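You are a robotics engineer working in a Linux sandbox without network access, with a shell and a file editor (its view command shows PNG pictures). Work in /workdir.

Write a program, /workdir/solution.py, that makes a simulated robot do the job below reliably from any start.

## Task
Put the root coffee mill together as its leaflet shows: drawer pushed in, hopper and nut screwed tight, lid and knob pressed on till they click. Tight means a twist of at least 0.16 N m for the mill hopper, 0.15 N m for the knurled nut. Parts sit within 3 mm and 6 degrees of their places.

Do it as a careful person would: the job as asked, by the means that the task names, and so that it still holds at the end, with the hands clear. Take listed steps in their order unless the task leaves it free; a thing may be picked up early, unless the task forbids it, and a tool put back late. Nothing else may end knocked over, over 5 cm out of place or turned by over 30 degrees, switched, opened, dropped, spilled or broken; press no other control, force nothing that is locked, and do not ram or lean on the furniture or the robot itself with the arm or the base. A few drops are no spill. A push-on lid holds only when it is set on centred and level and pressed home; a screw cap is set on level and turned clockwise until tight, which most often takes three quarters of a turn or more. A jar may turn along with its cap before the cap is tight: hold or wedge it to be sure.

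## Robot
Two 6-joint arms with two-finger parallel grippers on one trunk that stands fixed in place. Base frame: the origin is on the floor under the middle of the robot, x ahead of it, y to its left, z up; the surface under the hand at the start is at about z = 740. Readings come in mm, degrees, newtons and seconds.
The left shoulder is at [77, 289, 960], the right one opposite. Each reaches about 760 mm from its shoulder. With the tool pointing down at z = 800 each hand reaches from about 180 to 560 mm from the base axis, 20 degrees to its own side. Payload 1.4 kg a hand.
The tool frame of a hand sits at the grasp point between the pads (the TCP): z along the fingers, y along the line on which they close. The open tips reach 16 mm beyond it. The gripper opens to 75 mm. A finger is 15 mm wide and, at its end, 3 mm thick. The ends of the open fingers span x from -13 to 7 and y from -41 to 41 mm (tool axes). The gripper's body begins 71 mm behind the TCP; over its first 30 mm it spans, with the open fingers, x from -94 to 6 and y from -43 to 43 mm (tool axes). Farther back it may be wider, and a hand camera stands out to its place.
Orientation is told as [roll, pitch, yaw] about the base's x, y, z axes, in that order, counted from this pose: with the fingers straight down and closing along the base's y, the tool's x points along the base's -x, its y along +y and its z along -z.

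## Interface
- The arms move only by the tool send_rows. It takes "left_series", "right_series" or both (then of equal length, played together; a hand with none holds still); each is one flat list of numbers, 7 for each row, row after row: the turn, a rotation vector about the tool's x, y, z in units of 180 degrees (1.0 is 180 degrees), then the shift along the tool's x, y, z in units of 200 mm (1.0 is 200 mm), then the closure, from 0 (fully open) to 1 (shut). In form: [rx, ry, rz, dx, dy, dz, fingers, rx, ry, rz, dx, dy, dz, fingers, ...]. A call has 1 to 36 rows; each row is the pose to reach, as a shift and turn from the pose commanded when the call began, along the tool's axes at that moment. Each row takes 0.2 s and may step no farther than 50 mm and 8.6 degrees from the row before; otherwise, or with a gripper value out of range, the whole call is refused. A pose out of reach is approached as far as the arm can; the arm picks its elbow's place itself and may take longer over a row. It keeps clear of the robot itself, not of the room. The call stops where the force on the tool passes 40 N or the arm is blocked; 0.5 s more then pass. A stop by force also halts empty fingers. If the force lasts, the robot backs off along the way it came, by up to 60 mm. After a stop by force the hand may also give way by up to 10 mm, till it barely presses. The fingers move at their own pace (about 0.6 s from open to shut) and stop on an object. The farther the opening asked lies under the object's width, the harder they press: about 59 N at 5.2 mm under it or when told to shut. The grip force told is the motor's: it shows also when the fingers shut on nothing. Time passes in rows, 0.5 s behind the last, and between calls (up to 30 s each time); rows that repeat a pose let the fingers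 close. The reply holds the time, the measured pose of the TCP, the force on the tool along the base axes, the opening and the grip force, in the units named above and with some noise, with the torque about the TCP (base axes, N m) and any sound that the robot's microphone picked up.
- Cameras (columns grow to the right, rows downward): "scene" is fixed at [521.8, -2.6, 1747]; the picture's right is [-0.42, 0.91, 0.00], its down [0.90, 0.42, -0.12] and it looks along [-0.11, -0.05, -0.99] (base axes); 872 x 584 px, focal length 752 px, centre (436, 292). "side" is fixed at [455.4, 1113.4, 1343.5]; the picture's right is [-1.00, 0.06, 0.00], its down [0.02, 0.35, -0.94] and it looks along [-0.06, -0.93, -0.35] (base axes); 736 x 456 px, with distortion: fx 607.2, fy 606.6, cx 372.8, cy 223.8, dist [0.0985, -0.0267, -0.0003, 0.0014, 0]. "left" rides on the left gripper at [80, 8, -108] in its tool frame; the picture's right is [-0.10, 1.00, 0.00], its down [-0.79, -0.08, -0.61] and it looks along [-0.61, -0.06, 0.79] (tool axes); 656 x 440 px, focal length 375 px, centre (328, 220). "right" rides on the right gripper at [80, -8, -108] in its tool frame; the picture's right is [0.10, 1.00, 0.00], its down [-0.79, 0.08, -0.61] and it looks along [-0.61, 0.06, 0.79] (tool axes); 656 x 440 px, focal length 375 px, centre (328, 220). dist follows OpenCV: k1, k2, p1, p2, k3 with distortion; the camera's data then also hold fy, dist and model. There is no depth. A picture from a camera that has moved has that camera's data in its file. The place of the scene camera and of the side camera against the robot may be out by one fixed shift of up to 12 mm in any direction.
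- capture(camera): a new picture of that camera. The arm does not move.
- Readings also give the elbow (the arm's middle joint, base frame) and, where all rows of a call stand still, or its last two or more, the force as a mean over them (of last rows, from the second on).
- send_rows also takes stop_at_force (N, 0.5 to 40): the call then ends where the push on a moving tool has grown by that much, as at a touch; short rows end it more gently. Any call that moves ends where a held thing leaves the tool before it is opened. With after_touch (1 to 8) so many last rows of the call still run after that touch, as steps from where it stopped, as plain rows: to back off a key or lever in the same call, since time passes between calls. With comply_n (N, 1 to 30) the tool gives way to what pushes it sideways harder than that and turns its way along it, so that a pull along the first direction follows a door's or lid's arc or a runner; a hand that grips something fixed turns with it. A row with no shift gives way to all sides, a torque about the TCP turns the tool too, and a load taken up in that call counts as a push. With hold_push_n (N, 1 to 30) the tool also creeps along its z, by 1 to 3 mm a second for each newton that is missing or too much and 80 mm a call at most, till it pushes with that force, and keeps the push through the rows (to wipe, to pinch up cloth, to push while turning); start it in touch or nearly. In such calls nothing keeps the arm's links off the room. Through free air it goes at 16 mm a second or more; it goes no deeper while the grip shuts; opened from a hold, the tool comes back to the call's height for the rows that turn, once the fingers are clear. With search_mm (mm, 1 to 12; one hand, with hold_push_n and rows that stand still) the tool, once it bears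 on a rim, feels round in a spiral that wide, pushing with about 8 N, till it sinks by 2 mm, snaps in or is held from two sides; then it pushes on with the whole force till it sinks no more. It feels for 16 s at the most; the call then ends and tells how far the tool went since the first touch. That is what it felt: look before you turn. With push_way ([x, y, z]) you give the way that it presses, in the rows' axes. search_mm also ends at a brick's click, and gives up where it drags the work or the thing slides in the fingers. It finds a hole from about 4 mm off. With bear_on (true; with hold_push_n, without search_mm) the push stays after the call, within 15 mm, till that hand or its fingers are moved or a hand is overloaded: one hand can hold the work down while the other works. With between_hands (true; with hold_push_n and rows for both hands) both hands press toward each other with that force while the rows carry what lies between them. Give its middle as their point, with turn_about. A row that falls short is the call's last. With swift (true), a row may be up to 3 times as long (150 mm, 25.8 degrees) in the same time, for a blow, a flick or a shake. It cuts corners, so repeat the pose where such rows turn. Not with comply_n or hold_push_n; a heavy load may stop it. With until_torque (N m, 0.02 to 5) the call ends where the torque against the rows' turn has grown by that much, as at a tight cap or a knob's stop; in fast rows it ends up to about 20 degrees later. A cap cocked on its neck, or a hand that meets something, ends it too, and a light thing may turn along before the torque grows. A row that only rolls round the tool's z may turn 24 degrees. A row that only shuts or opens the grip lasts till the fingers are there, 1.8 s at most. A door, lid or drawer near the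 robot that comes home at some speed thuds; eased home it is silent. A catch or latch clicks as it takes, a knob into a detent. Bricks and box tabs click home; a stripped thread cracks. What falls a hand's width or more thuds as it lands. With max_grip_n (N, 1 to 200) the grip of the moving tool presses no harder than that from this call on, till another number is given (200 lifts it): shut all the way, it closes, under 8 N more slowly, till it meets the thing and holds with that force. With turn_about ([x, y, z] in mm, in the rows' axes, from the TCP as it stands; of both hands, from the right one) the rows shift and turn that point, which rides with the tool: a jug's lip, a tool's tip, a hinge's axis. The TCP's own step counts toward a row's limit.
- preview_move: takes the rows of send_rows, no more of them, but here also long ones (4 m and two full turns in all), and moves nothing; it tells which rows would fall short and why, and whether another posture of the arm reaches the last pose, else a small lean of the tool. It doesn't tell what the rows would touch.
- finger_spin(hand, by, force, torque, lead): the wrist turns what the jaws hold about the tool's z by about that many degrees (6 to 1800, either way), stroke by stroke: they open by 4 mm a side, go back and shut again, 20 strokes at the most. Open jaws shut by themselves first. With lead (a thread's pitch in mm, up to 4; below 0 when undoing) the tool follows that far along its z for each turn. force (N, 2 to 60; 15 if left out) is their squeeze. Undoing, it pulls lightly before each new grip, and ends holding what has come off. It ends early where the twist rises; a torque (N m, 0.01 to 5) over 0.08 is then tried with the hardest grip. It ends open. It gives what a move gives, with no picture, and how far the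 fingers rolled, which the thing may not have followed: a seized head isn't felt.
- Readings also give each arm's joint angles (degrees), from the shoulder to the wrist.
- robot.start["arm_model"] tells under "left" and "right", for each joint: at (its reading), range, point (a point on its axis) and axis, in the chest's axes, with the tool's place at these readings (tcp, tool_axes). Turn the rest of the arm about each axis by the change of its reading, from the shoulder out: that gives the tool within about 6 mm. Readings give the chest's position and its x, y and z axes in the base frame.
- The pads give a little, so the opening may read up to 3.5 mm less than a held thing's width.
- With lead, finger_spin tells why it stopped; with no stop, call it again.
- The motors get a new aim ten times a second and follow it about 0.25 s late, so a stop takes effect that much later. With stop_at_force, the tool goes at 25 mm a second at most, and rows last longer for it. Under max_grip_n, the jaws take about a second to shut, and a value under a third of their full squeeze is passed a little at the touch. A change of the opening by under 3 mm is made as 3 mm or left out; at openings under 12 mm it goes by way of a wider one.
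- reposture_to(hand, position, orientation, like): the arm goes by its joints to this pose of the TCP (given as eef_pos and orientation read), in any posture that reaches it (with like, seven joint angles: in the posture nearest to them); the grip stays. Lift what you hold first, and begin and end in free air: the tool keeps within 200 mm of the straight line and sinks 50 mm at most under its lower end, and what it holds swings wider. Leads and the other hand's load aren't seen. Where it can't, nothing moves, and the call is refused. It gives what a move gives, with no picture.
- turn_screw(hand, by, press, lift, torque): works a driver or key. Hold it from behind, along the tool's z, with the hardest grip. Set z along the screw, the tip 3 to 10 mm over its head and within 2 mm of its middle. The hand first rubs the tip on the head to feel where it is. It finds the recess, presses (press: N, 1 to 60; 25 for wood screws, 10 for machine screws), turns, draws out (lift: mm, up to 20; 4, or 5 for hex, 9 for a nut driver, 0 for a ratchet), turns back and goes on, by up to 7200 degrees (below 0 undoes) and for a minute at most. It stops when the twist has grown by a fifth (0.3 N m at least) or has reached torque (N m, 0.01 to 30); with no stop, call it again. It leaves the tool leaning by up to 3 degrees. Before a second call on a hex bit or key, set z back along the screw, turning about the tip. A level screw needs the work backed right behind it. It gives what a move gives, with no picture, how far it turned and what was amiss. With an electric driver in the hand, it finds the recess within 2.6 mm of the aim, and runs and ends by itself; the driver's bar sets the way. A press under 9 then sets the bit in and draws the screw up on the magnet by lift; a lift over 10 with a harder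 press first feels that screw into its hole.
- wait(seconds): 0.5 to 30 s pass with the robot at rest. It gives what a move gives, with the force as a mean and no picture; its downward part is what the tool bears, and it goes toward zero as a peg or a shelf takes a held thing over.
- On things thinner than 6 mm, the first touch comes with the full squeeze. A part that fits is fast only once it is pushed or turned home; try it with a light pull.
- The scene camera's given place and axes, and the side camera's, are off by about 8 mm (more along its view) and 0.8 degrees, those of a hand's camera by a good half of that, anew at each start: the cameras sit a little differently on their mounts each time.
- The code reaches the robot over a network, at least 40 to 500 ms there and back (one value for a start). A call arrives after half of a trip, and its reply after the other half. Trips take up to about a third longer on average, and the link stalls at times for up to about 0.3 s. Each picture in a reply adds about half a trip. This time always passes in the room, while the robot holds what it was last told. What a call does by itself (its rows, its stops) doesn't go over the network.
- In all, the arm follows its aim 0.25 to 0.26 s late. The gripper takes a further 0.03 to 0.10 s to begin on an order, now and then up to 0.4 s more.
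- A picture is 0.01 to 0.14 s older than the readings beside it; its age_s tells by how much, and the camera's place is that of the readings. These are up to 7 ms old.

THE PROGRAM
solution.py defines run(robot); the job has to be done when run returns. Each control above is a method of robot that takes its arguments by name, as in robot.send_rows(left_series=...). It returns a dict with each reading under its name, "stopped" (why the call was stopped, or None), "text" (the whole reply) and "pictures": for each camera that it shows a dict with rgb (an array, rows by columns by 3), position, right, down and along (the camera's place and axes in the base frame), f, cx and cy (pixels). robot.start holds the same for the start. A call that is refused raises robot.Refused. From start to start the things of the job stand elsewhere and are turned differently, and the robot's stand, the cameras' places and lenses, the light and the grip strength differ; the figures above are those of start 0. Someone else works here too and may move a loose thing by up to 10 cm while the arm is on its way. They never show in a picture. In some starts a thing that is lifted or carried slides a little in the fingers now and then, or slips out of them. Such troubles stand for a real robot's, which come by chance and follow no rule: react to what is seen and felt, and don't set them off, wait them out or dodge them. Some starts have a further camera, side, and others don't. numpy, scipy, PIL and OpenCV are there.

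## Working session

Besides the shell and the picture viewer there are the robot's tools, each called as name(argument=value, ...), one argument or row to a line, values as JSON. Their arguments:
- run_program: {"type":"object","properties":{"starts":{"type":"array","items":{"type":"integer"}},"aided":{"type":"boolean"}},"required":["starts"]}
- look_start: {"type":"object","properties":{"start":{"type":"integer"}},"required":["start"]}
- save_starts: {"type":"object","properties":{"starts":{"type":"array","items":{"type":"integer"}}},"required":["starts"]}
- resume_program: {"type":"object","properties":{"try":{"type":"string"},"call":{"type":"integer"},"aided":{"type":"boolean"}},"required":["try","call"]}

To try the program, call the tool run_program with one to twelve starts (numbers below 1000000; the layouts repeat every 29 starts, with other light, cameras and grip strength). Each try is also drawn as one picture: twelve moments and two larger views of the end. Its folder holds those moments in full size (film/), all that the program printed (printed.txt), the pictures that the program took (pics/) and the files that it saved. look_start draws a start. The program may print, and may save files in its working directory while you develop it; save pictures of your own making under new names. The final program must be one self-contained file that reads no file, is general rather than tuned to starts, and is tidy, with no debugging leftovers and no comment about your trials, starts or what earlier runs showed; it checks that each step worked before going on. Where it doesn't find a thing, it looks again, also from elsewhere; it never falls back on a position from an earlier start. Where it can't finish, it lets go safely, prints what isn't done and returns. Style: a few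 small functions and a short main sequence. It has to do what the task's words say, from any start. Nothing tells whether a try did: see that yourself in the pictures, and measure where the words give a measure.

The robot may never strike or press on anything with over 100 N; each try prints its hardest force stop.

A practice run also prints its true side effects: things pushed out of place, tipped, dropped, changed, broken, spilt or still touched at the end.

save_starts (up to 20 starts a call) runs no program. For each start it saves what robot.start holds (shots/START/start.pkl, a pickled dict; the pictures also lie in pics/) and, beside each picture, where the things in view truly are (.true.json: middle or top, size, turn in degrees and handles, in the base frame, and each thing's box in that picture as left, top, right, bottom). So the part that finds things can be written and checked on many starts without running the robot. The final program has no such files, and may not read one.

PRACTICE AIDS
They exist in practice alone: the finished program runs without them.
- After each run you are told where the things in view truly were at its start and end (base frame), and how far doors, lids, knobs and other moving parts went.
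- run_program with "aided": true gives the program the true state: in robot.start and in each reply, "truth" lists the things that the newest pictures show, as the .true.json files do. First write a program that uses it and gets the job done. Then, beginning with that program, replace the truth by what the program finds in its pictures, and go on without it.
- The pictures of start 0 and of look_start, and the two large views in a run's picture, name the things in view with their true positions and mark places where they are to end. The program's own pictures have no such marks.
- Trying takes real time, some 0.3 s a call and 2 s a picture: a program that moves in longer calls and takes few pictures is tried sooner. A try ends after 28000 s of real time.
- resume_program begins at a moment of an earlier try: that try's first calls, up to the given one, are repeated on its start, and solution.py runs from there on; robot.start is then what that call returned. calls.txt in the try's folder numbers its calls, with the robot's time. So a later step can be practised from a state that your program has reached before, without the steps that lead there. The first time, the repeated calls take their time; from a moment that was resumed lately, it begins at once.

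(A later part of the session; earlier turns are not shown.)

```bash
cd /workdir; wc -l src/*.py; cat src/8_job.py
```

```text
   139 src/1_geometry.py
   212 src/2_shapes.py
   260 src/3_vision.py
   240 src/4_arm.py
   278 src/5_bench.py
   449 src/6_plan.py
   388 src/7_hands.py
   384 src/8_job.py
  2350 total


# ---------------------------------------------------------------- the steps of the job

# Heights over the table at which a part can catch on its way down, and last the one at which it rests.
LEDGES = {'spindle': (80, 64.2), 'burr': (88, 82), 'hopper': (86.5,), 'lid': (167.7, 163, 154.9, 148.8, 126.5),
          'spacer': (167.7, 159.6, 153.5, 142.7), 'crank': (167.7, 159.6, 152.8), 'nut': (167,), 'knob': (178.5, 164.5)}
# Where to try next when it has caught: along and across the line of sight, and turned.
SEEKING = [(0, 0, 0), (0, 0, 0), (1, 0, 5), (-1, 0, -5), (0, 1, 0), (0, -1, 0), (2, 0, 10), (-2, 0, -10),
           (1, 1, 5), (-1, -1, -5), (1, -1, 0), (-1, 1, 0)]
SPINDLE_TOP = [Round('steel', (80, 89.3), (6, 6), 't')] + SHAPES['spindle'][3:]
SNUG, TIGHT = 0.2, 0.26    # N m beyond the wrist's own friction
SQUEEZE = {'hopper': 20, 'nut': 200}


def at_height(pose, height):
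    return shift(z=TABLE + height - pose[2, 3]) @ pose


def fetch(hands, name):
    """Takes a part and brings it before its seat, having set aside what is in the way."""
    for _ in range(12):
        hands.clear_doubts(name)
        carry = hands.planner.next_carry(name)
        hands.use(carry.arm)
        if not (hands.inspect(carry.name) and hands.descend(carry)):
            continue
        if not carry.hold.opening:
            hands.drag(carry)
            continue
        hands.take(carry)
        if carry.fits:
            return hands.carry_to(shift_by(hands.planner.seats(name)[1]) @ carry.goal)
        hands.put_down(carry.goal)
    raise Trouble(f'the way for the {name} could not be cleared')


def sink(hands, aim, ledges):
    """Lowers the held part past ledge after ledge, leaning on it where it catches. Gives its height in the end."""
    for ledge in ledges:
        passed = ledge + 4 if ledge == ledges[-1] else ledge - 2.5
        height = (hands.arm.pose @ hands.in_hand)[2, 3] - TABLE
        if height > passed or ledge == ledges[-1]:
            hands.arm.move(at_height(aim, ledge - 5), hands.in_hand, speed=2.5, free=False)
            height = hands.locate()[2, 3]
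        if height > passed:
            hands.arm.lean(-6 * UP, hands.in_hand)
            height = hands.locate()[2, 3]
        if height > passed:
            break
    return height


def lower(hands, name):
    """Lets the held part down onto its seat; where it catches, lifts it and tries a little aside."""
    arm, ledges, beyond = hands.arm, np.array(LEDGES[name]), 0.0

    def goal():
        return upright(*hands.bench.home(name)[:3, 3], yaw_of(hands.carry.goal))

    if name == 'knob':
        hands.see_fitted('crank')
    height = hands.locate()[2, 3]
    for level in (OVER_SPINDLE - 3, ledges[0] + 12):
        if height > level + 2 and level > ledges[0] + 10:
            hands.line_up(at_height(goal(), level), (2.5, 5, 2))
    for along, across, turn in SEEKING:
        ledges = ledges[min((ledges > height + 2.5).sum(), len(ledges) - 1):]
        outside = ledges[0] == LEDGES[name][0]
        sight = goal()[:3, 3] - (arm.pose @ arm.mount)[:3, 3]
        step, turn = (1.7, 0) if outside else (0.9, turn * (name == 'crank'))
        aside = apply(spin('z', bearing(sight)), [(step * along - beyond, step * across, 0)])[0]
        aim = shift_by(aside) @ goal() @ spin('z', turn)
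        hands.line_up(at_height(aim, ledges[0] + 7), (0.9, 4, 1.2))
        height = sink(hands, aim, ledges)
        if height < min(ledges[-1] + 4, ledges[-2:].mean() if len(ledges) > 1 else np.inf):
            return
        if abs(height - LEDGES[name][0]) < 2.5:
            beyond = np.clip(0.7 * (height - ledges[0]) * norm(sight[:2]) / max(-sight[2], 50), -1.5, 1.5)
        arm.move(at_height(aim, ARRIVAL[name] if name == 'knob' else height + 7), hands.in_hand, speed=4)
        if name == 'knob':
            hands.see_fitted('crank')
            height = ARRIVAL[name]
    raise Trouble(f'the {name} does not go on')


def leave(hands, name):
    """Lets a part go on the mill and lifts the hand off it."""
    if hands.held:
        pose = hands.bench.fitted[name] = hands.release()
        if name != 'drawer':
            pose[:2, 3] = hands.bench.home(name)[:2, 3]
    hands.arm.lift(35)


def check(hands, name):
    """Looks whether a part is home, from up to three places. A click counts unless the pictures gainsay it."""
    bench, home, seen = hands.bench, hands.bench.home(name), False
    target = home[:3, 3] + corners_of(SHAPES[name])[:, 2].max() * UP + (name == 'drawer') * 33 * home[:3, 0]
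    for side in (None, 0, 40):
        if hands.see_fitted(name, None if side is None else hands.look_at(target, 160, [name], side)):
            seen, pose = True, bench.fitted[name]
            miss = abs(pose[2, 3] - home[2, 3]) - 1.5 if name in hands.clicked else norm(pose[:3, 3] - home[:3, 3])
            if miss < (2 if side is None else 2.5) and tilt_of(pose) < (12 if name == 'crank' else 5):
                if name != 'crank':
                    bench.fitted[name] = upright(*home[:3, 3], yaw_of(home if name == 'drawer' else pose))
                return
    if not seen and name in hands.clicked:
        return
    if not seen and hands.seek(name):
        del bench.fitted[name]
    hands.clicked.discard(name)
    raise Trouble(f'the {name} is not home')


def reach(hands, name, tool, hold):
    """Brings the open hand around a part on the mill; tool is the TCP pose from its base, in the room's axes."""
    arm, fitted = hands.arm, hands.bench.fitted
    arm.set_gap(hold.opening)
    hands.travel(shift_by(fitted[name][:3, 3] + 25 * UP) @ tool)
    hands.see_fitted(name)
    arm.move(shift_by(fitted[name][:3, 3]) @ tool)
    hands.see_fitted(name)
    arm.settle(shift_by(fitted[name][:3, 3]) @ tool, (2, 2.5, 2))


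def bring(hands, name):
    """Has a part in hand on its seat: fetches it, or takes hold again where an earlier go left it."""
    bench = hands.bench
    if name in bench.fitted:
        carry = hands.planner.regrip(name)
        hands.use(carry.arm)
        reach(hands, name, spin('z', yaw_of(carry.goal)) @ carry.tool, carry.hold)
        hands.hold(carry, upright(*bench.fitted[name][:3, 3], yaw_of(carry.goal)))
        del bench.fitted[name]
    else:
        fetch(hands, name)
    lower(hands, name)


def set_on(hands, name):
    bring(hands, name)
    leave(hands, name)
    check(hands, name)


def read_square(hands, name):
    """Finds how the spindle's square is turned, from three sides."""
    pose, scores = hands.bench.fitted[name], 0
    hands.use(hands.planner.nearest_arm(pose[:3, 3]))
    options = pose @ yaws(90, 5)
    for side in (-45, 0, 45):
        view = hands.look_at(pose[:3, 3] + 93 * UP, 130, [name], side)
        fits = [fit(view, SPINDLE_TOP, option, spread(0.7, 0.7, 0.7, 0.05, 0.05, 1)) for option in options]
        scores += np.array([(found.support - 0.2) * found.count for found in fits])
    hands.bench.fitted[name] = options[np.argmax(2 * scores + np.roll(scores, 1) + np.roll(scores, -1))]


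def set_crank(hands, name):
    if name not in hands.bench.fitted:
        read_square(hands, 'spindle')
    set_on(hands, name)


def press(hands, name):
    """Presses the held part down and eases off, harder each time; gives up where it yields without a click."""
    arm, clicks = hands.arm, hands.arm.clicks
    arm.relax()
    rest, place, newton, eased = arm.command, arm.pose @ hands.in_hand, arm.preload(-UP, hands.in_hand), 0
    for force in (4, 8, 14, 20, 25, 30, 35, 40, 45):
        forces, eased = np.interp(range(1, 29), (0, 17, 19, 28), (eased, force, force, min(force, 8))), min(force, 8)
        if arm.play(rest + np.outer(forces, newton)):
            return
        if arm.clicks > clicks or norm(difference(arm.pose @ hands.in_hand, place)[:3]) > 11:
            break
    arm.play(np.linspace(arm.command, rest, 5)[1:])


def press_on(hands, name):
    """Sets a part on and presses it till it clicks."""
    if name not in hands.clicked:
        clicks = hands.arm.clicks
        bring(hands, name)
        if hands.arm.clicks == clicks:
            press(hands, name)
        if hands.arm.clicks == clicks:
            raise Trouble(f'the {name} does not click')
        hands.clicked.add(name)
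        leave(hands, name)
    if name == 'knob':
        hands.see_crank()
    check(hands, name)


def enter(hands, goal):
    """Brings the drawer's back end into the mill; where it strikes the front, aims a little to the other side."""
    mill, aside = hands.bench.mill, np.zeros(3)
    goal = inv(mill) @ goal
    for _ in range(10):
        hands.line_up(mill @ shift_by(aside + (52, 0, 0)) @ goal, (1.2, 1.5, 0.8))
        hands.arm.move(mill @ shift_by(aside + (36, 0, 0)) @ goal, hands.in_hand, speed=3, free=False)
        miss = (hands.locate() - goal)[:3, 3]
        if miss[0] < 41:
            return
        aside -= np.clip(miss / 2, -1.2, 1.2) * (0, 1, 1)
    raise Trouble('the drawer does not go in')


def slide_in(hands, name):
    """Slides the drawer in as far as the grip allows, then pushes it home with the fingertips."""
    bench, home, out = hands.bench, hands.bench.home(name), hands.bench.mill[:3, 0]
    if name not in bench.fitted:
        fetch(hands, name)
        enter(hands, hands.carry.goal)
        hands.arm.move(shift(z=-1.5) @ hands.carry.goal, hands.in_hand, speed=5, free=False)
        hands.locate()
        leave(hands, name)
    arm, tool = hands.planner.drawer_push()
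    hands.use(arm)
    arm.set_gap(30)
    hands.travel(shift_by(((bench.fitted[name] - home)[:3, 3] @ out + 14) * out) @ tool)
    hands.see_mill(arm.look(), unsure=[name])
    arm.move(shift_by(-2 * out) @ tool, speed=4, free=False)
    rest = arm.command
    arm.play(np.linspace(rest, rest + arm.preload(-7 * out, FINGERTIP), 7)[1:])
    arm.play(np.linspace(arm.command, rest, 5)[1:])
    arm.move(shift_by(25 * out) @ tool)
    bench.fitted[name] = home
    hands.travel(hands.planner.viewpoint(arm, apply(bench.mill, [(52, 0, 35)])[0], 170, [name]))
    check(hands, name)


def turning(hands, angle, step):
    """Commands that turn the hand about the spindle, bearing lightly down."""
    arm = hands.arm
    turns = hands.bench.about_axis(np.linspace(0, angle, int(abs(angle) / step) + 2)[1:])
    path = arm.joints_for(turns @ arm.pose)
    return path + sag(path) + arm.preload(-4 * UP)


def twist(hands, angle):
    """Turns what the fingers hold; tells whether its resistance ended the stroke."""
    aims = turning(hands, angle, 5)
    return bool(hands.arm.play([*aims, aims[-1] - hands.arm.preload(-4 * UP)], until_torque=SNUG))


def pull_tight(hands, angle, friction):
    """Turns on in small steps; tells whether the twist got high enough, three times in a row or once by far."""
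    arm, twists, tight = hands.arm, [0, 0], False
    for aim in turning(hands, angle, 3):
        stopped = arm.play([aim])
        twists.append(arm.twist - friction)
        tight = max(np.mean(twists[-3:]), twists[-1] - 0.08) > TIGHT
        if stopped or tight:
            break
    arm.relax()
    return tight


def tighten(hands, name, stroke):
    """Screws a cap down stroke by stroke, and pulls it tight once it resists."""
    arm, hold, bench, home = stroke.arm, HOLDS[name][0], hands.bench, hands.bench.home(name)
    snug, frictions = False, [0.12]
    hands.use(arm)
    reach(hands, name, spin('z', yaw_of(home)) @ stroke.tool, hold)
    for _ in range(int(3600 / stroke.angle)):
        hands.grip(name, hold, SQUEEZE[name])
        above = bench.fitted[name][2, 3] - home[2, 3]
        tight = snug and pull_tight(hands, -stroke.angle, np.median(frictions))
        snug = not snug and twist(hands, -stroke.angle) and above < 2.5
        if above > 2.5 and not arm.cut_short:
            frictions.append(arm.twist)
        arm.set_gap(hold.opening)
        if tight and above < 1.8:
            return leave(hands, name)
        if bench.guard:
            bench.guard.settle(stroke.stop, (5, 4, 4))
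        grip = shift(z=max(above - 1.5, -0.5)) @ home @ stroke.tool
        arm.move(grip, speed=30)
        if not hands.see_fitted(name):
            raise Trouble(f'the {name} is not seen')
        arm.settle(grip, (2.5, 2.3, 3))
    raise Trouble(f'the {name} does not screw down')


def start_thread(hands, name):
    """Sets a cap on and gives it its first part of a turn."""
    if name not in hands.bench.fitted:
        bring(hands, name)
        twist(hands, -FIRST_STROKE)
        leave(hands, name)


def screw_hopper(hands, name):
    start_thread(hands, name)
    tighten(hands, name, hands.planner.stroke(name))
    check(hands, name)


def screw_nut(hands, name):
    """The spindle turns along with the nut, so the other hand stops the crank meanwhile."""
    start_thread(hands, name)
    hands.see_crank()
    stroke = hands.planner.crank_stop()
    guard, stop = stroke.arm.other, stroke.stop
    hands.use(guard)
    guard.set_gap(0)
    hands.travel(shift(z=30) @ stop)
    hands.see_mill(guard.look(), unsure=[name])
    guard.move(stop)
    hands.see_mill(guard.look(), unsure=[name])
    guard.settle(stop, (3, 3, 3))
    hands.bench.guard = guard
    tighten(hands, name, stroke)
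    check(hands, name)
    hands.withdraw()


def turn_crank(hands, direction):
    """Turns the crank by the tight nut to a direction, counted from the leaflet's."""
    hold = HOLDS['nut'][0]
    for _ in range(10):
        angle = wrap(direction - hands.see_crank())
        if abs(angle) < 3:
            return
        stroke = hands.planner.stroke('nut')
        angle = np.clip(angle, -stroke.angle, stroke.angle)
        hands.use(stroke.arm)
        reach(hands, 'nut', spin('z', yaw_of(hands.bench.mill) - (stroke.angle + angle) / 2) @ stroke.tool, hold)
        hands.grip('nut', hold, SQUEEZE['nut'])
        twist(hands, angle)
        hands.arm.set_gap(hold.opening)
        leave(hands, 'nut')
    raise Trouble('the crank does not turn to its place')


def press_knob(hands, name):
    if name not in hands.bench.fitted:
        hands.clear_doubts(name)
        turn_crank(hands, hands.planner.handy_crank_direction())
    press_on(hands, name)


def aim_crank(hands, name):
    turn_crank(hands, 0)


STEPS = [(slide_in, 'drawer'), (set_on, 'spindle'), (set_on, 'burr'), (screw_hopper, 'hopper'), (press_on, 'lid'),
         (set_on, 'spacer'), (set_crank, 'crank'), (screw_nut, 'nut'), (press_knob, 'knob'), (aim_crank, 'crank')]


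def attempt(hands, step, name):
    """Does a step; after a trouble it recovers and tries again. Tells whether the step is done."""
    troubles = Counter()
    while sum(troubles.values()) < 14 and max(troubles.values(), default=0) < 5:
        try:
            if troubles:
                hands.recover()
            step(hands, name)
            return True
        except (Trouble, hands.robot.Refused) as trouble:
            print(f'Trouble with the {name}: {trouble}')
            troubles[str(trouble)] += 1
            hands.arm.mishaps.append(hands.arm.pose)
    return False


def let_go(hands, _):
    if hands.held:
        hands.recover()
    hands.withdraw()


def run(robot):
    try:
        hands = Hands(robot)
    except Trouble as trouble:
        print('Nothing is done:', trouble)
        return
    left = list(STEPS)
    while left and attempt(hands, *left[0]):
        del left[0]
    attempt(hands, let_go, 'hands')
    print('Not done: ' + ', '.join(dict.fromkeys(name for _, name in left)) if left else 'The mill is put together.')
```

```bash
cd /workdir; cat src/7_hands.py
```

```text
# ---------------------------------------------------------------- looking, taking and carrying

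PARK = {'left': np.array([75.0, -10, 95, 80, 0, 0]), 'right': np.array([-75.0, -10, 95, 80, 0, 0])}
FIXED = spread(0.05, 0.05, 0.05, 0.05, 0.05, 0.05)
FIRM_GRIP, SLID_GRIP = spread(1, 0.5, 1, 0.4, 1.3, 0.4), spread(3, 0.7, 3, 1, 5, 1.5)
ON_MILL = {'drawer': spread(4, 0.5, 0.5, 0.1, 0.1, 0.5), 'crank': spread(0.4, 0.4, 2, 1, 3, 3),
           'spindle': spread(0.5, 0.5, 3, 1, 1, 3), 'knob': spread(2, 2, 3, 1, 1, 0.01)}


class Hands:
    """Both arms at the bench; one works while the other is parked."""

    def __init__(self, robot):
        self.robot, self.arms = robot, [Arm(robot, side) for side in SHOULDER]
        self.arms[0].other, self.arms[1].other = self.arms[::-1]
        for arm in self.arms:
            arm.calibrate_camera()
            arm.follow([arm.raised(arm.pose, [1070 - arm.pose[2, 3]])[0], PARK[arm.side]], speed=40)
        self.arm, self.clicked = self.arms[0], set()
        self.held = self.carry = self.gripped = self.in_hand = self.origin = None
        overview = self.overview()
        self.bench = Bench(overview, find_mill([overview] + [View(robot.start['pictures'][side]) for side in SHOULDER]))
        self.planner = Planner(self.bench, self.arms)
        for arm in self.arms:
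            self.align(arm)

    def travel(self, goal, load=()):
        self.arm.follow(self.planner.route(self.arm, goal, load))

    def park(self):
        if abs(self.arm.q - PARK[self.arm.side]).max() > 8:
            self.travel(self.arm.pose_at(PARK[self.arm.side]))

    def use(self, arm):
        if arm is not self.arm and self.arm is not self.bench.guard:
            self.park()
        self.arm = arm

    def withdraw(self):
        """Parks the working arm, then the one that stands guard."""
        if self.bench.guard:
            self.use(self.bench.guard)
            self.bench.guard = None
        self.park()
        for arm in self.arms:
            if arm.closure > 0.9:
                arm.set_gap(40)

    def overview(self):
        return View(self.robot.capture(camera='scene')['pictures']['scene'])

    def survey(self):
        self.withdraw()
        self.bench.update(self.overview())

    def look_at(self, target, distance, without=(), side=0):
        """A view of a point with the hand camera; the mill, where it shows, corrects the arm's errors."""
        self.travel(self.planner.viewpoint(self.arm, target, distance, without, side))
        view = self.arm.look()
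        self.see_mill(view, unsure=without)
        return view

    def align(self, arm):
        """Lets an arm learn its errors from two views of the mill, and with them where the robot stands."""
        bench, seen = self.bench, 0
        self.use(arm)
        for distance, side in ((300, 0), (200, 0), (300, 30), (200, -30), (250, 60)):
            self.travel(self.planner.viewpoint(arm, bench.mill[:3, 3] + 60 * UP, distance, ['mill'], side))
            seen += self.see_mill_anew(arm.look())
            if seen == 2:
                bench.trunk = shift_by((arm.pose - forward(arm.side, arm.q))[:3, 3]) @ TRUNK_POSE
                return
        raise Trouble(f'the {arm.side} camera does not see the mill')

    def in_view(self, without):
        """What may hide things from the camera."""
        held = [(SHAPES[self.held], self.arm.pose @ self.in_hand)] if self.held else []
        return held + list(self.bench.things([*without, 'trunk', 'leaflet']).values())

    def see_mill(self, view, guess=None, unsure=()):
        """Corrects the arm's errors by the mill and those of its parts whose place is sure."""
        bench, turning = self.bench, ['knob'] if self.held == 'knob' else ['crank', 'knob']
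        sure = [name for name in bench.fitted if name not in (*unsure, *turning)]
        others = self.in_view(['mill', *sure])
        return self.arm.observe(view, bench.assembly(sure), bench.mill, FIXED, others, guess) is not None

    def see_mill_anew(self, view):
        """As see_mill, for an arm that may be far from where it is thought to be: the mill's colours lead to it."""
        mill, others = self.bench.mill, self.in_view(['mill'])
        guesses = [mill] + [likeness(view, MILL_BLOCK, mill @ spin('z', turn), 70, False)[1] for turn in (-6, 0, 6)]
        doubt = self.arm.doubt_of(mill) + FIXED
        return self.see_mill(view, max((fit(view, BODY, guess, doubt, others) for guess in guesses), key=merit).pose)

    def see_fitted(self, name, view=None):
        """Measures a part on the mill; tells whether it is seen there. The crank may have swung a little."""
        arm, bench = self.arm, self.bench
        if view is None:
            view = arm.look()
            self.see_mill(view, unsure=[name])
        shape, pose, others = SHAPES[name], bench.fitted[name], self.in_view([name])
        if name == 'crank':
            level = upright(*pose[:3, 3], yaw_of(pose))
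            turned = [level @ spin('z', turn) @ spin('y', dip) for turn in range(-12, 13, 3) for dip in (-7, 0, 7)]
            pose = max(turned, key=lambda option: confirmed(view, shape, option, others))
        pose = arm.observe(view, shape, pose, ON_MILL.get(name, spread(0.6, 0.6, 3, 1, 1, 0.01)), others)
        if pose is not None:
            bench.fitted[name] = pose
        return pose is not None

    def see_crank(self):
        """Finds with the scene camera how far the crank is turned from the leaflet's direction."""
        bench, riders = self.bench, [name for name in ('crank', 'knob') if name in self.bench.fitted]
        self.withdraw()
        view, axis = self.overview(), shift_by(bench.home('crank')[:3, 3])
        mill = bench.assembly([name for name in bench.fitted if name not in riders])
        view.pose = bench.mill @ inv(fit(view, mill, bench.mill, spread(2, 2, 1, 0.3, 0.3, 1.5)).pose) @ view.pose
        shape = [Placed(SHAPES[name], inv(HOMES['crank']) @ HOMES[name]) for name in riders]
        others = self.in_view(riders)
        guesses, colours = axis @ yaws(360, 2), view.colours()
        bar = view.pixels(apply(guesses, [(x, y, 7) for x in range(30, 60, 2) for y in (-3, 0, 3)]))
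        iron = view.sample(colours['iron'] + colours['dark'], bar).mean(1)
        scores = iron * [confirmed(view, shape, pose, others) for pose in guesses]
        found = max((fit(view, shape, pose, spread(1, 1, 1, 0.5, 2, 2), others)
                     for pose in guesses[np.argsort(-scores)[:3]]), key=merit)
        if found.support < 0.2:
            raise Trouble('the crank is not seen')
        for name in riders:
            bench.fitted[name] = axis @ spin('z', yaw_of(found.pose)) if name == 'crank' else bench.home(name)
        return wrap(yaw_of(found.pose) - yaw_of(bench.mill @ HOMES['crank']))

    def see_part(self, name, view, radius=0):
        """Measures where a loose part is, seeking it first within the radius; tells whether it is there."""
        bench = self.bench
        shape, pose = SHAPES[name], bench.loose[name]
        in_block, colours = name == 'spindle' and stands(pose), STANDING[name] if stands(pose) else shape
        if in_block:
            shape, pose = BLOCK + [Placed(shape, IN_BLOCK)], upright(*pose[:2, 3], yaw=yaw_of(pose))
        others = self.in_view([name, 'block'] if in_block else [name])
        if radius:
            turns = yaws(PERIOD.get(name) if stands(pose) else None) @ pose
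            more = range(-45, 45, 15) if in_block else (0, 180) if len(turns) > 1 else ()
            guesses, middle = [pose], [middle_of(colours)]
            for score, match in search(view, colours, apply(pose, middle)[0], radius, turns)[:1]:
                options = np.array([pose] + [spin('z', turn) @ match for turn in more])
                guesses += list(resting(colours, apply(match, middle)[0], options)) * (score > 0.3)
            found = max((fit(view, shape, guess, on_table(name, guess, 4, 6), others) for guess in guesses), key=merit)
            if len(guesses) == 1 and (found.support < 0.42 or found.count < 60):
                return False
            pose = found.pose
        elif len(edges_in_view(view, shape, pose, others)) < 40:
            return True
        pose = self.arm.observe(view, shape, pose, on_table(name, pose, 3, 3), others)
        if pose is None or in_block and radius and not holds_spindle(view, pose):
            return False
        bench.put(name, pose)
        return True

    def inspect(self, name):
        """Looks at a loose part from near; tells whether it is about where it was thought to be."""
        bench, before = self.bench, self.bench.loose[name]
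        seen = self.see_part(name, self.look_at(centre(name, before) * (1, 1, 0) + (TABLE + 12) * UP, 190, [name]), 40)
        if not seen:
            self.arm.mishaps.append(self.arm.pose)
            self.survey()
            if bench.stayed(name, before):
                bench.doubtful.add(name)
        return seen and bench.stayed(name, before)

    def examine(self, name, guess):
        """Tells from two sides how a doubtful part lies near a guess; True if it is there."""
        bench, place = self.bench, centre(name, guess)
        bench.loose[name] = guess
        self.use(self.planner.nearest_arm(place))
        self.arm.set_gap(75)
        view = self.look_at(place, 190, [name], -30)
        if name == 'spindle' and stands(guess) and self.see_part(name, view, 40):
            return True
        found = bench.sightings(view, name, place, 40)
        if not found:
            return False
        place = centre(name, found[0])
        options = rank(name, view, likely_stances(name, view, place), self.in_view([name]), 9, name in bench.touched)[:10]
        bench.loose[name] = options[0][1]
        view = self.look_at(place, 190, [name], 30)
        _, pose, support = rank(name, view, options, self.in_view([name]), 3, name in bench.touched)[0]
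        colours = likeness(view, SHAPES[name], pose, 2)[0]
        if support < 0.22 or colours < 0.3 or support + colours < 0.7:
            return False
        bench.put(name, pose)
        return True

    def sweep(self, name):
        """Where a doubtful part may be: in the scene picture, at its last place, or as the hand cameras see the table."""
        bench, last = self.bench, self.bench.loose.get(name)
        self.survey()
        if last is not None:
            yield from bench.sightings(bench.overview, name, last[:2, 3], 130)
            yield last
        yield from bench.sightings(bench.overview, name, bench.mill[:2, 3], 440)
        places = bench.hiding_places((bench.mill if last is None else last)[:3, 3])
        for _ in range(8):
            target, places = places[0], places[norm(places - places[0], axis=1) > 40]
            bench.loose.pop(name, None)
            self.use(self.planner.nearest_arm(target))
            with suppress(OutOfReach):
                view = self.look_at(target, 260)
                covered = hidden(places, view.pose[:3, 3], self.in_view([]))
                places = places[~view.sees(places) | covered | (norm(places - target, axis=1) > 130)]
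                yield from bench.sightings(view, name, target, 130)
            if not len(places):
                return

    def seek(self, name):
        """Looks for a part on the table; tells whether it is found."""
        bench, tried = self.bench, []
        bench.doubtful.add(name)
        for guess in self.sweep(name):
            if all(norm(centre(name, guess) - place) > 15 for place in tried):
                tried.append(centre(name, guess))
                with suppress(OutOfReach):
                    if self.examine(name, guess):
                        return True
        bench.loose.pop(name, None)
        bench.doubtful.remove(name)
        return False

    def clear_doubts(self, needed):
        """Seeks the parts that have fallen, were moved or have not been seen."""
        bench = self.bench
        for name in sorted(bench.doubtful | {needed} - set(bench.loose)):
            self.seek(name)
        if needed not in bench.loose:
            raise Trouble(f'the {needed} was not found')

    def fit_held(self, view, in_hand, slack):
        """Fits the held part; slack is how it may have moved, in tool axes."""
        follow = to_vector(inv(in_hand) @ np.array([from_vector(step) for step in np.eye(6)]) @ in_hand).T
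        follow[5] *= self.held in KEYED
        doubt = follow @ slack @ follow.T + FIXED
        return fit(view, SHAPES[self.held], self.arm.pose @ in_hand, doubt, self.in_view([])[1:])

    def see_held(self, view):
        """Measures how the part sits in the fingers, where it may have slid or tipped."""
        found, slid = (self.fit_held(view, self.gripped, slack) for slack in (FIRM_GRIP, SLID_GRIP))
        if max(found.support, slid.support) < 0.45:
            drops = np.arange(3, min(corners_of(SHAPES[self.held])[:, 2].max() - self.carry.hold.tip, 45), 6)
            guesses = [shift(z=10) @ spin('y', tip) @ shift(z=-10) @ self.gripped @ shift(z=-drop)
                       for drop in drops for tip in (-10, 0, 10)]
            slid = max([slid] + [self.fit_held(view, guess, SLID_GRIP) for guess in guesses], key=lambda f: f.support)
        if slid.support > max(found.support + max(0.06, 0.8 / np.sqrt(slid.count + 1)), 0.36):
            found, self.gripped = slid, inv(self.arm.pose) @ slid.pose
        if found.support < 0.27:
            raise Trouble(f'the {self.held} has shifted in the fingers')
        self.in_hand = inv(self.arm.pose) @ found.pose

    def grip(self, name, hold, force=200):
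        self.arm.set_gap(0, max_grip_n=force)
        if not -5.5 < self.arm.gap - hold.width < (2.5 if hold.fits else 9):
            raise Trouble(f'the fingers missed the {name}')

    def hold(self, carry, pose):
        """Shuts the fingers on a part that is at this pose."""
        self.in_hand = self.gripped = inv(self.arm.pose) @ pose
        self.grip(carry.name, carry.hold)
        self.held, self.carry = carry.name, carry

    def descend(self, carry):
        """Lowers the hand to a part on the table by sight; tells whether the part is still there."""
        arm, bench, name = self.arm, self.bench, carry.name
        arm.set_gap(carry.hold.opening)
        tool = bench.loose[name] @ carry.tool
        above = np.clip(apply(bench.loose[name], corners_of(SHAPES[name]))[:, 2].max() - tool[2, 3] + 23, 20, 30)
        clear = self.planner.headroom(arm, tool, above)
        self.travel(arm.pose_at(arm.raised(tool, [clear], 0)[0]))
        if clear > above:
            self.see_mill(arm.look())
            arm.lift(above, tool)
        for approach in (lambda goal: arm.move(shift(z=4) @ goal), lambda goal: arm.settle(goal, (1.5, 1.5, 1.5))):
            view = arm.look()
            self.see_mill(view)
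            if not self.see_part(name, view):
                arm.lift(clear, tool)
                return False
            approach(bench.loose[name] @ carry.tool)
        bench.doubtful.add(name)
        bench.touched.add(name)
        return True

    def drag(self, carry):
        """Draws a ring along the table by its hole."""
        arm, loose = self.arm, self.bench.loose
        path = arm.joints_for(shift_by(np.linspace((0, 0, 0), (carry.goal - loose[carry.name])[:3, 3], 20)) @ arm.pose)
        path = np.vstack([path[[0] * 4], path])
        arm.play(path + sag(path) + arm.preload(-7 * UP) + arm.tremor(len(path)) / 2)
        loose[carry.name] = carry.goal
        arm.relax()
        arm.lift(self.planner.headroom(arm, arm.pose, 25))

    def take(self, carry):
        """Grips the part between the fingers and lifts it clear."""
        arm, bench, name = self.arm, self.bench, carry.name
        self.origin = shift_by(carry.hold.aside * arm.pose[:3, 1] * (1, 1, 0)) @ bench.loose[name]
        self.hold(carry, self.origin)
        del bench.loose[name]
        bench.doubtful.remove(name)
        tool = arm.pose
        for _ in range(3):
            missing = self.origin[2, 3] + 25 - (arm.pose @ self.in_hand)[2, 3]
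            if missing > 7:
                arm.lift((arm.pose - tool)[2, 3] + missing, tool)
                if carry.fits:
                    self.see_held(arm.look())
        clear = self.planner.headroom(arm, tool, 25)
        if clear > 25:
            arm.lift(max(clear, (arm.pose - tool)[2, 3]), tool)

    def carry_to(self, goal):
        goal, load = goal @ inv(self.in_hand), apply(self.in_hand, corners_of(SHAPES[self.held]))
        for pose in [*self.planner.stopovers(self.arm, goal, load), goal]:
            self.travel(pose, load)

    def locate(self):
        """Measures the held part against the mill and gives its pose in the mill's frame."""
        view = self.arm.look()
        self.see_mill(view)
        self.see_held(view)
        return inv(self.bench.mill) @ self.arm.pose @ self.in_hand

    def line_up(self, goal, within):
        """Brings the held part to a pose at the mill, by sight."""
        for _ in range(6):
            self.locate()
            if self.arm.is_at(goal, within, self.in_hand):
                break
            self.arm.move(goal, self.in_hand)

    def release(self):
        """Opens the fingers and tells where the part was left."""
        pose = self.arm.pose @ self.in_hand
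        self.arm.relax()
        self.arm.set_gap(replace(self.carry.hold, aside=0).opening)
        self.held = None
        return pose

    def put_down(self, goal):
        """Leaves the held part on the table; if it was not upright, it has to be sought again."""
        name, arm, bench = self.held, self.arm, self.bench
        self.carry_to(shift(z=20) @ goal)
        with suppress(Trouble):
            arm.follow(arm.raised(goal @ inv(self.in_hand), np.linspace(16, -2, 5), 0), speed=8, free=False)
        bench.put(name, self.release())
        if tilt_of(goal) > 1 or not stands(self.origin):
            bench.doubtful.add(name)
        arm.lift(25)

    def back_off(self, height):
        """Lifts the hand; where it hangs on something, it first draws it away from the trunk or its camera from the mill."""
        arm = self.arm
        try:
            arm.lift(height)
        except Trouble:
            away = ((arm.pose @ arm.mount) - self.bench.mill)[:3, 3] * (1, 1, 0)
            away = np.array([1, 0, 0]) if arm.pose[0, 3] < 270 else away
            arm.follow([arm.joints_for(shift_by(20 * away / norm(away)) @ arm.pose).clip(*arm.limits)], 8)
            arm.lift(height)

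    def recover(self):
        """Puts back what is still held, withdraws and looks anew."""
        arm, bench, name = self.arm, self.bench, self.held
        pose = arm.pose @ self.in_hand if name else None
        if name and arm.gap > 2:
            local = inv(bench.mill) @ pose
            if name == 'drawer' and local[0, 3] < 105 and abs(local[1, 3]) < 20 and local[2, 3] < 30:
                arm.move(shift(*(108 - local[0, 3]) * bench.mill[:3, 0]) @ arm.pose)
            self.back_off(max(ARRIVAL.get(name, OVER_SPINDLE) - local[2, 3], 5) if norm(local[:2, 3]) < 80 else 25)
            goals = self.origin @ twins(name if stands(self.origin) else 'drawer')
            cost = self.planner.rate_held(name, arm, self.carry.hold, goals @ inv(self.in_hand))
            self.put_down(goals[cost.argmin()])
        else:
            self.held = None
            arm.set_gap(max(min(arm.gap + 14, 75), 75 * (1 - arm.closure)))
            self.back_off(self.planner.headroom(arm, arm.pose, 30))
        if name:
            bench.loose.setdefault(name, resting(SHAPES[name], centre(name, pose), pose))
            bench.doubtful.add(name)
        self.survey()
```

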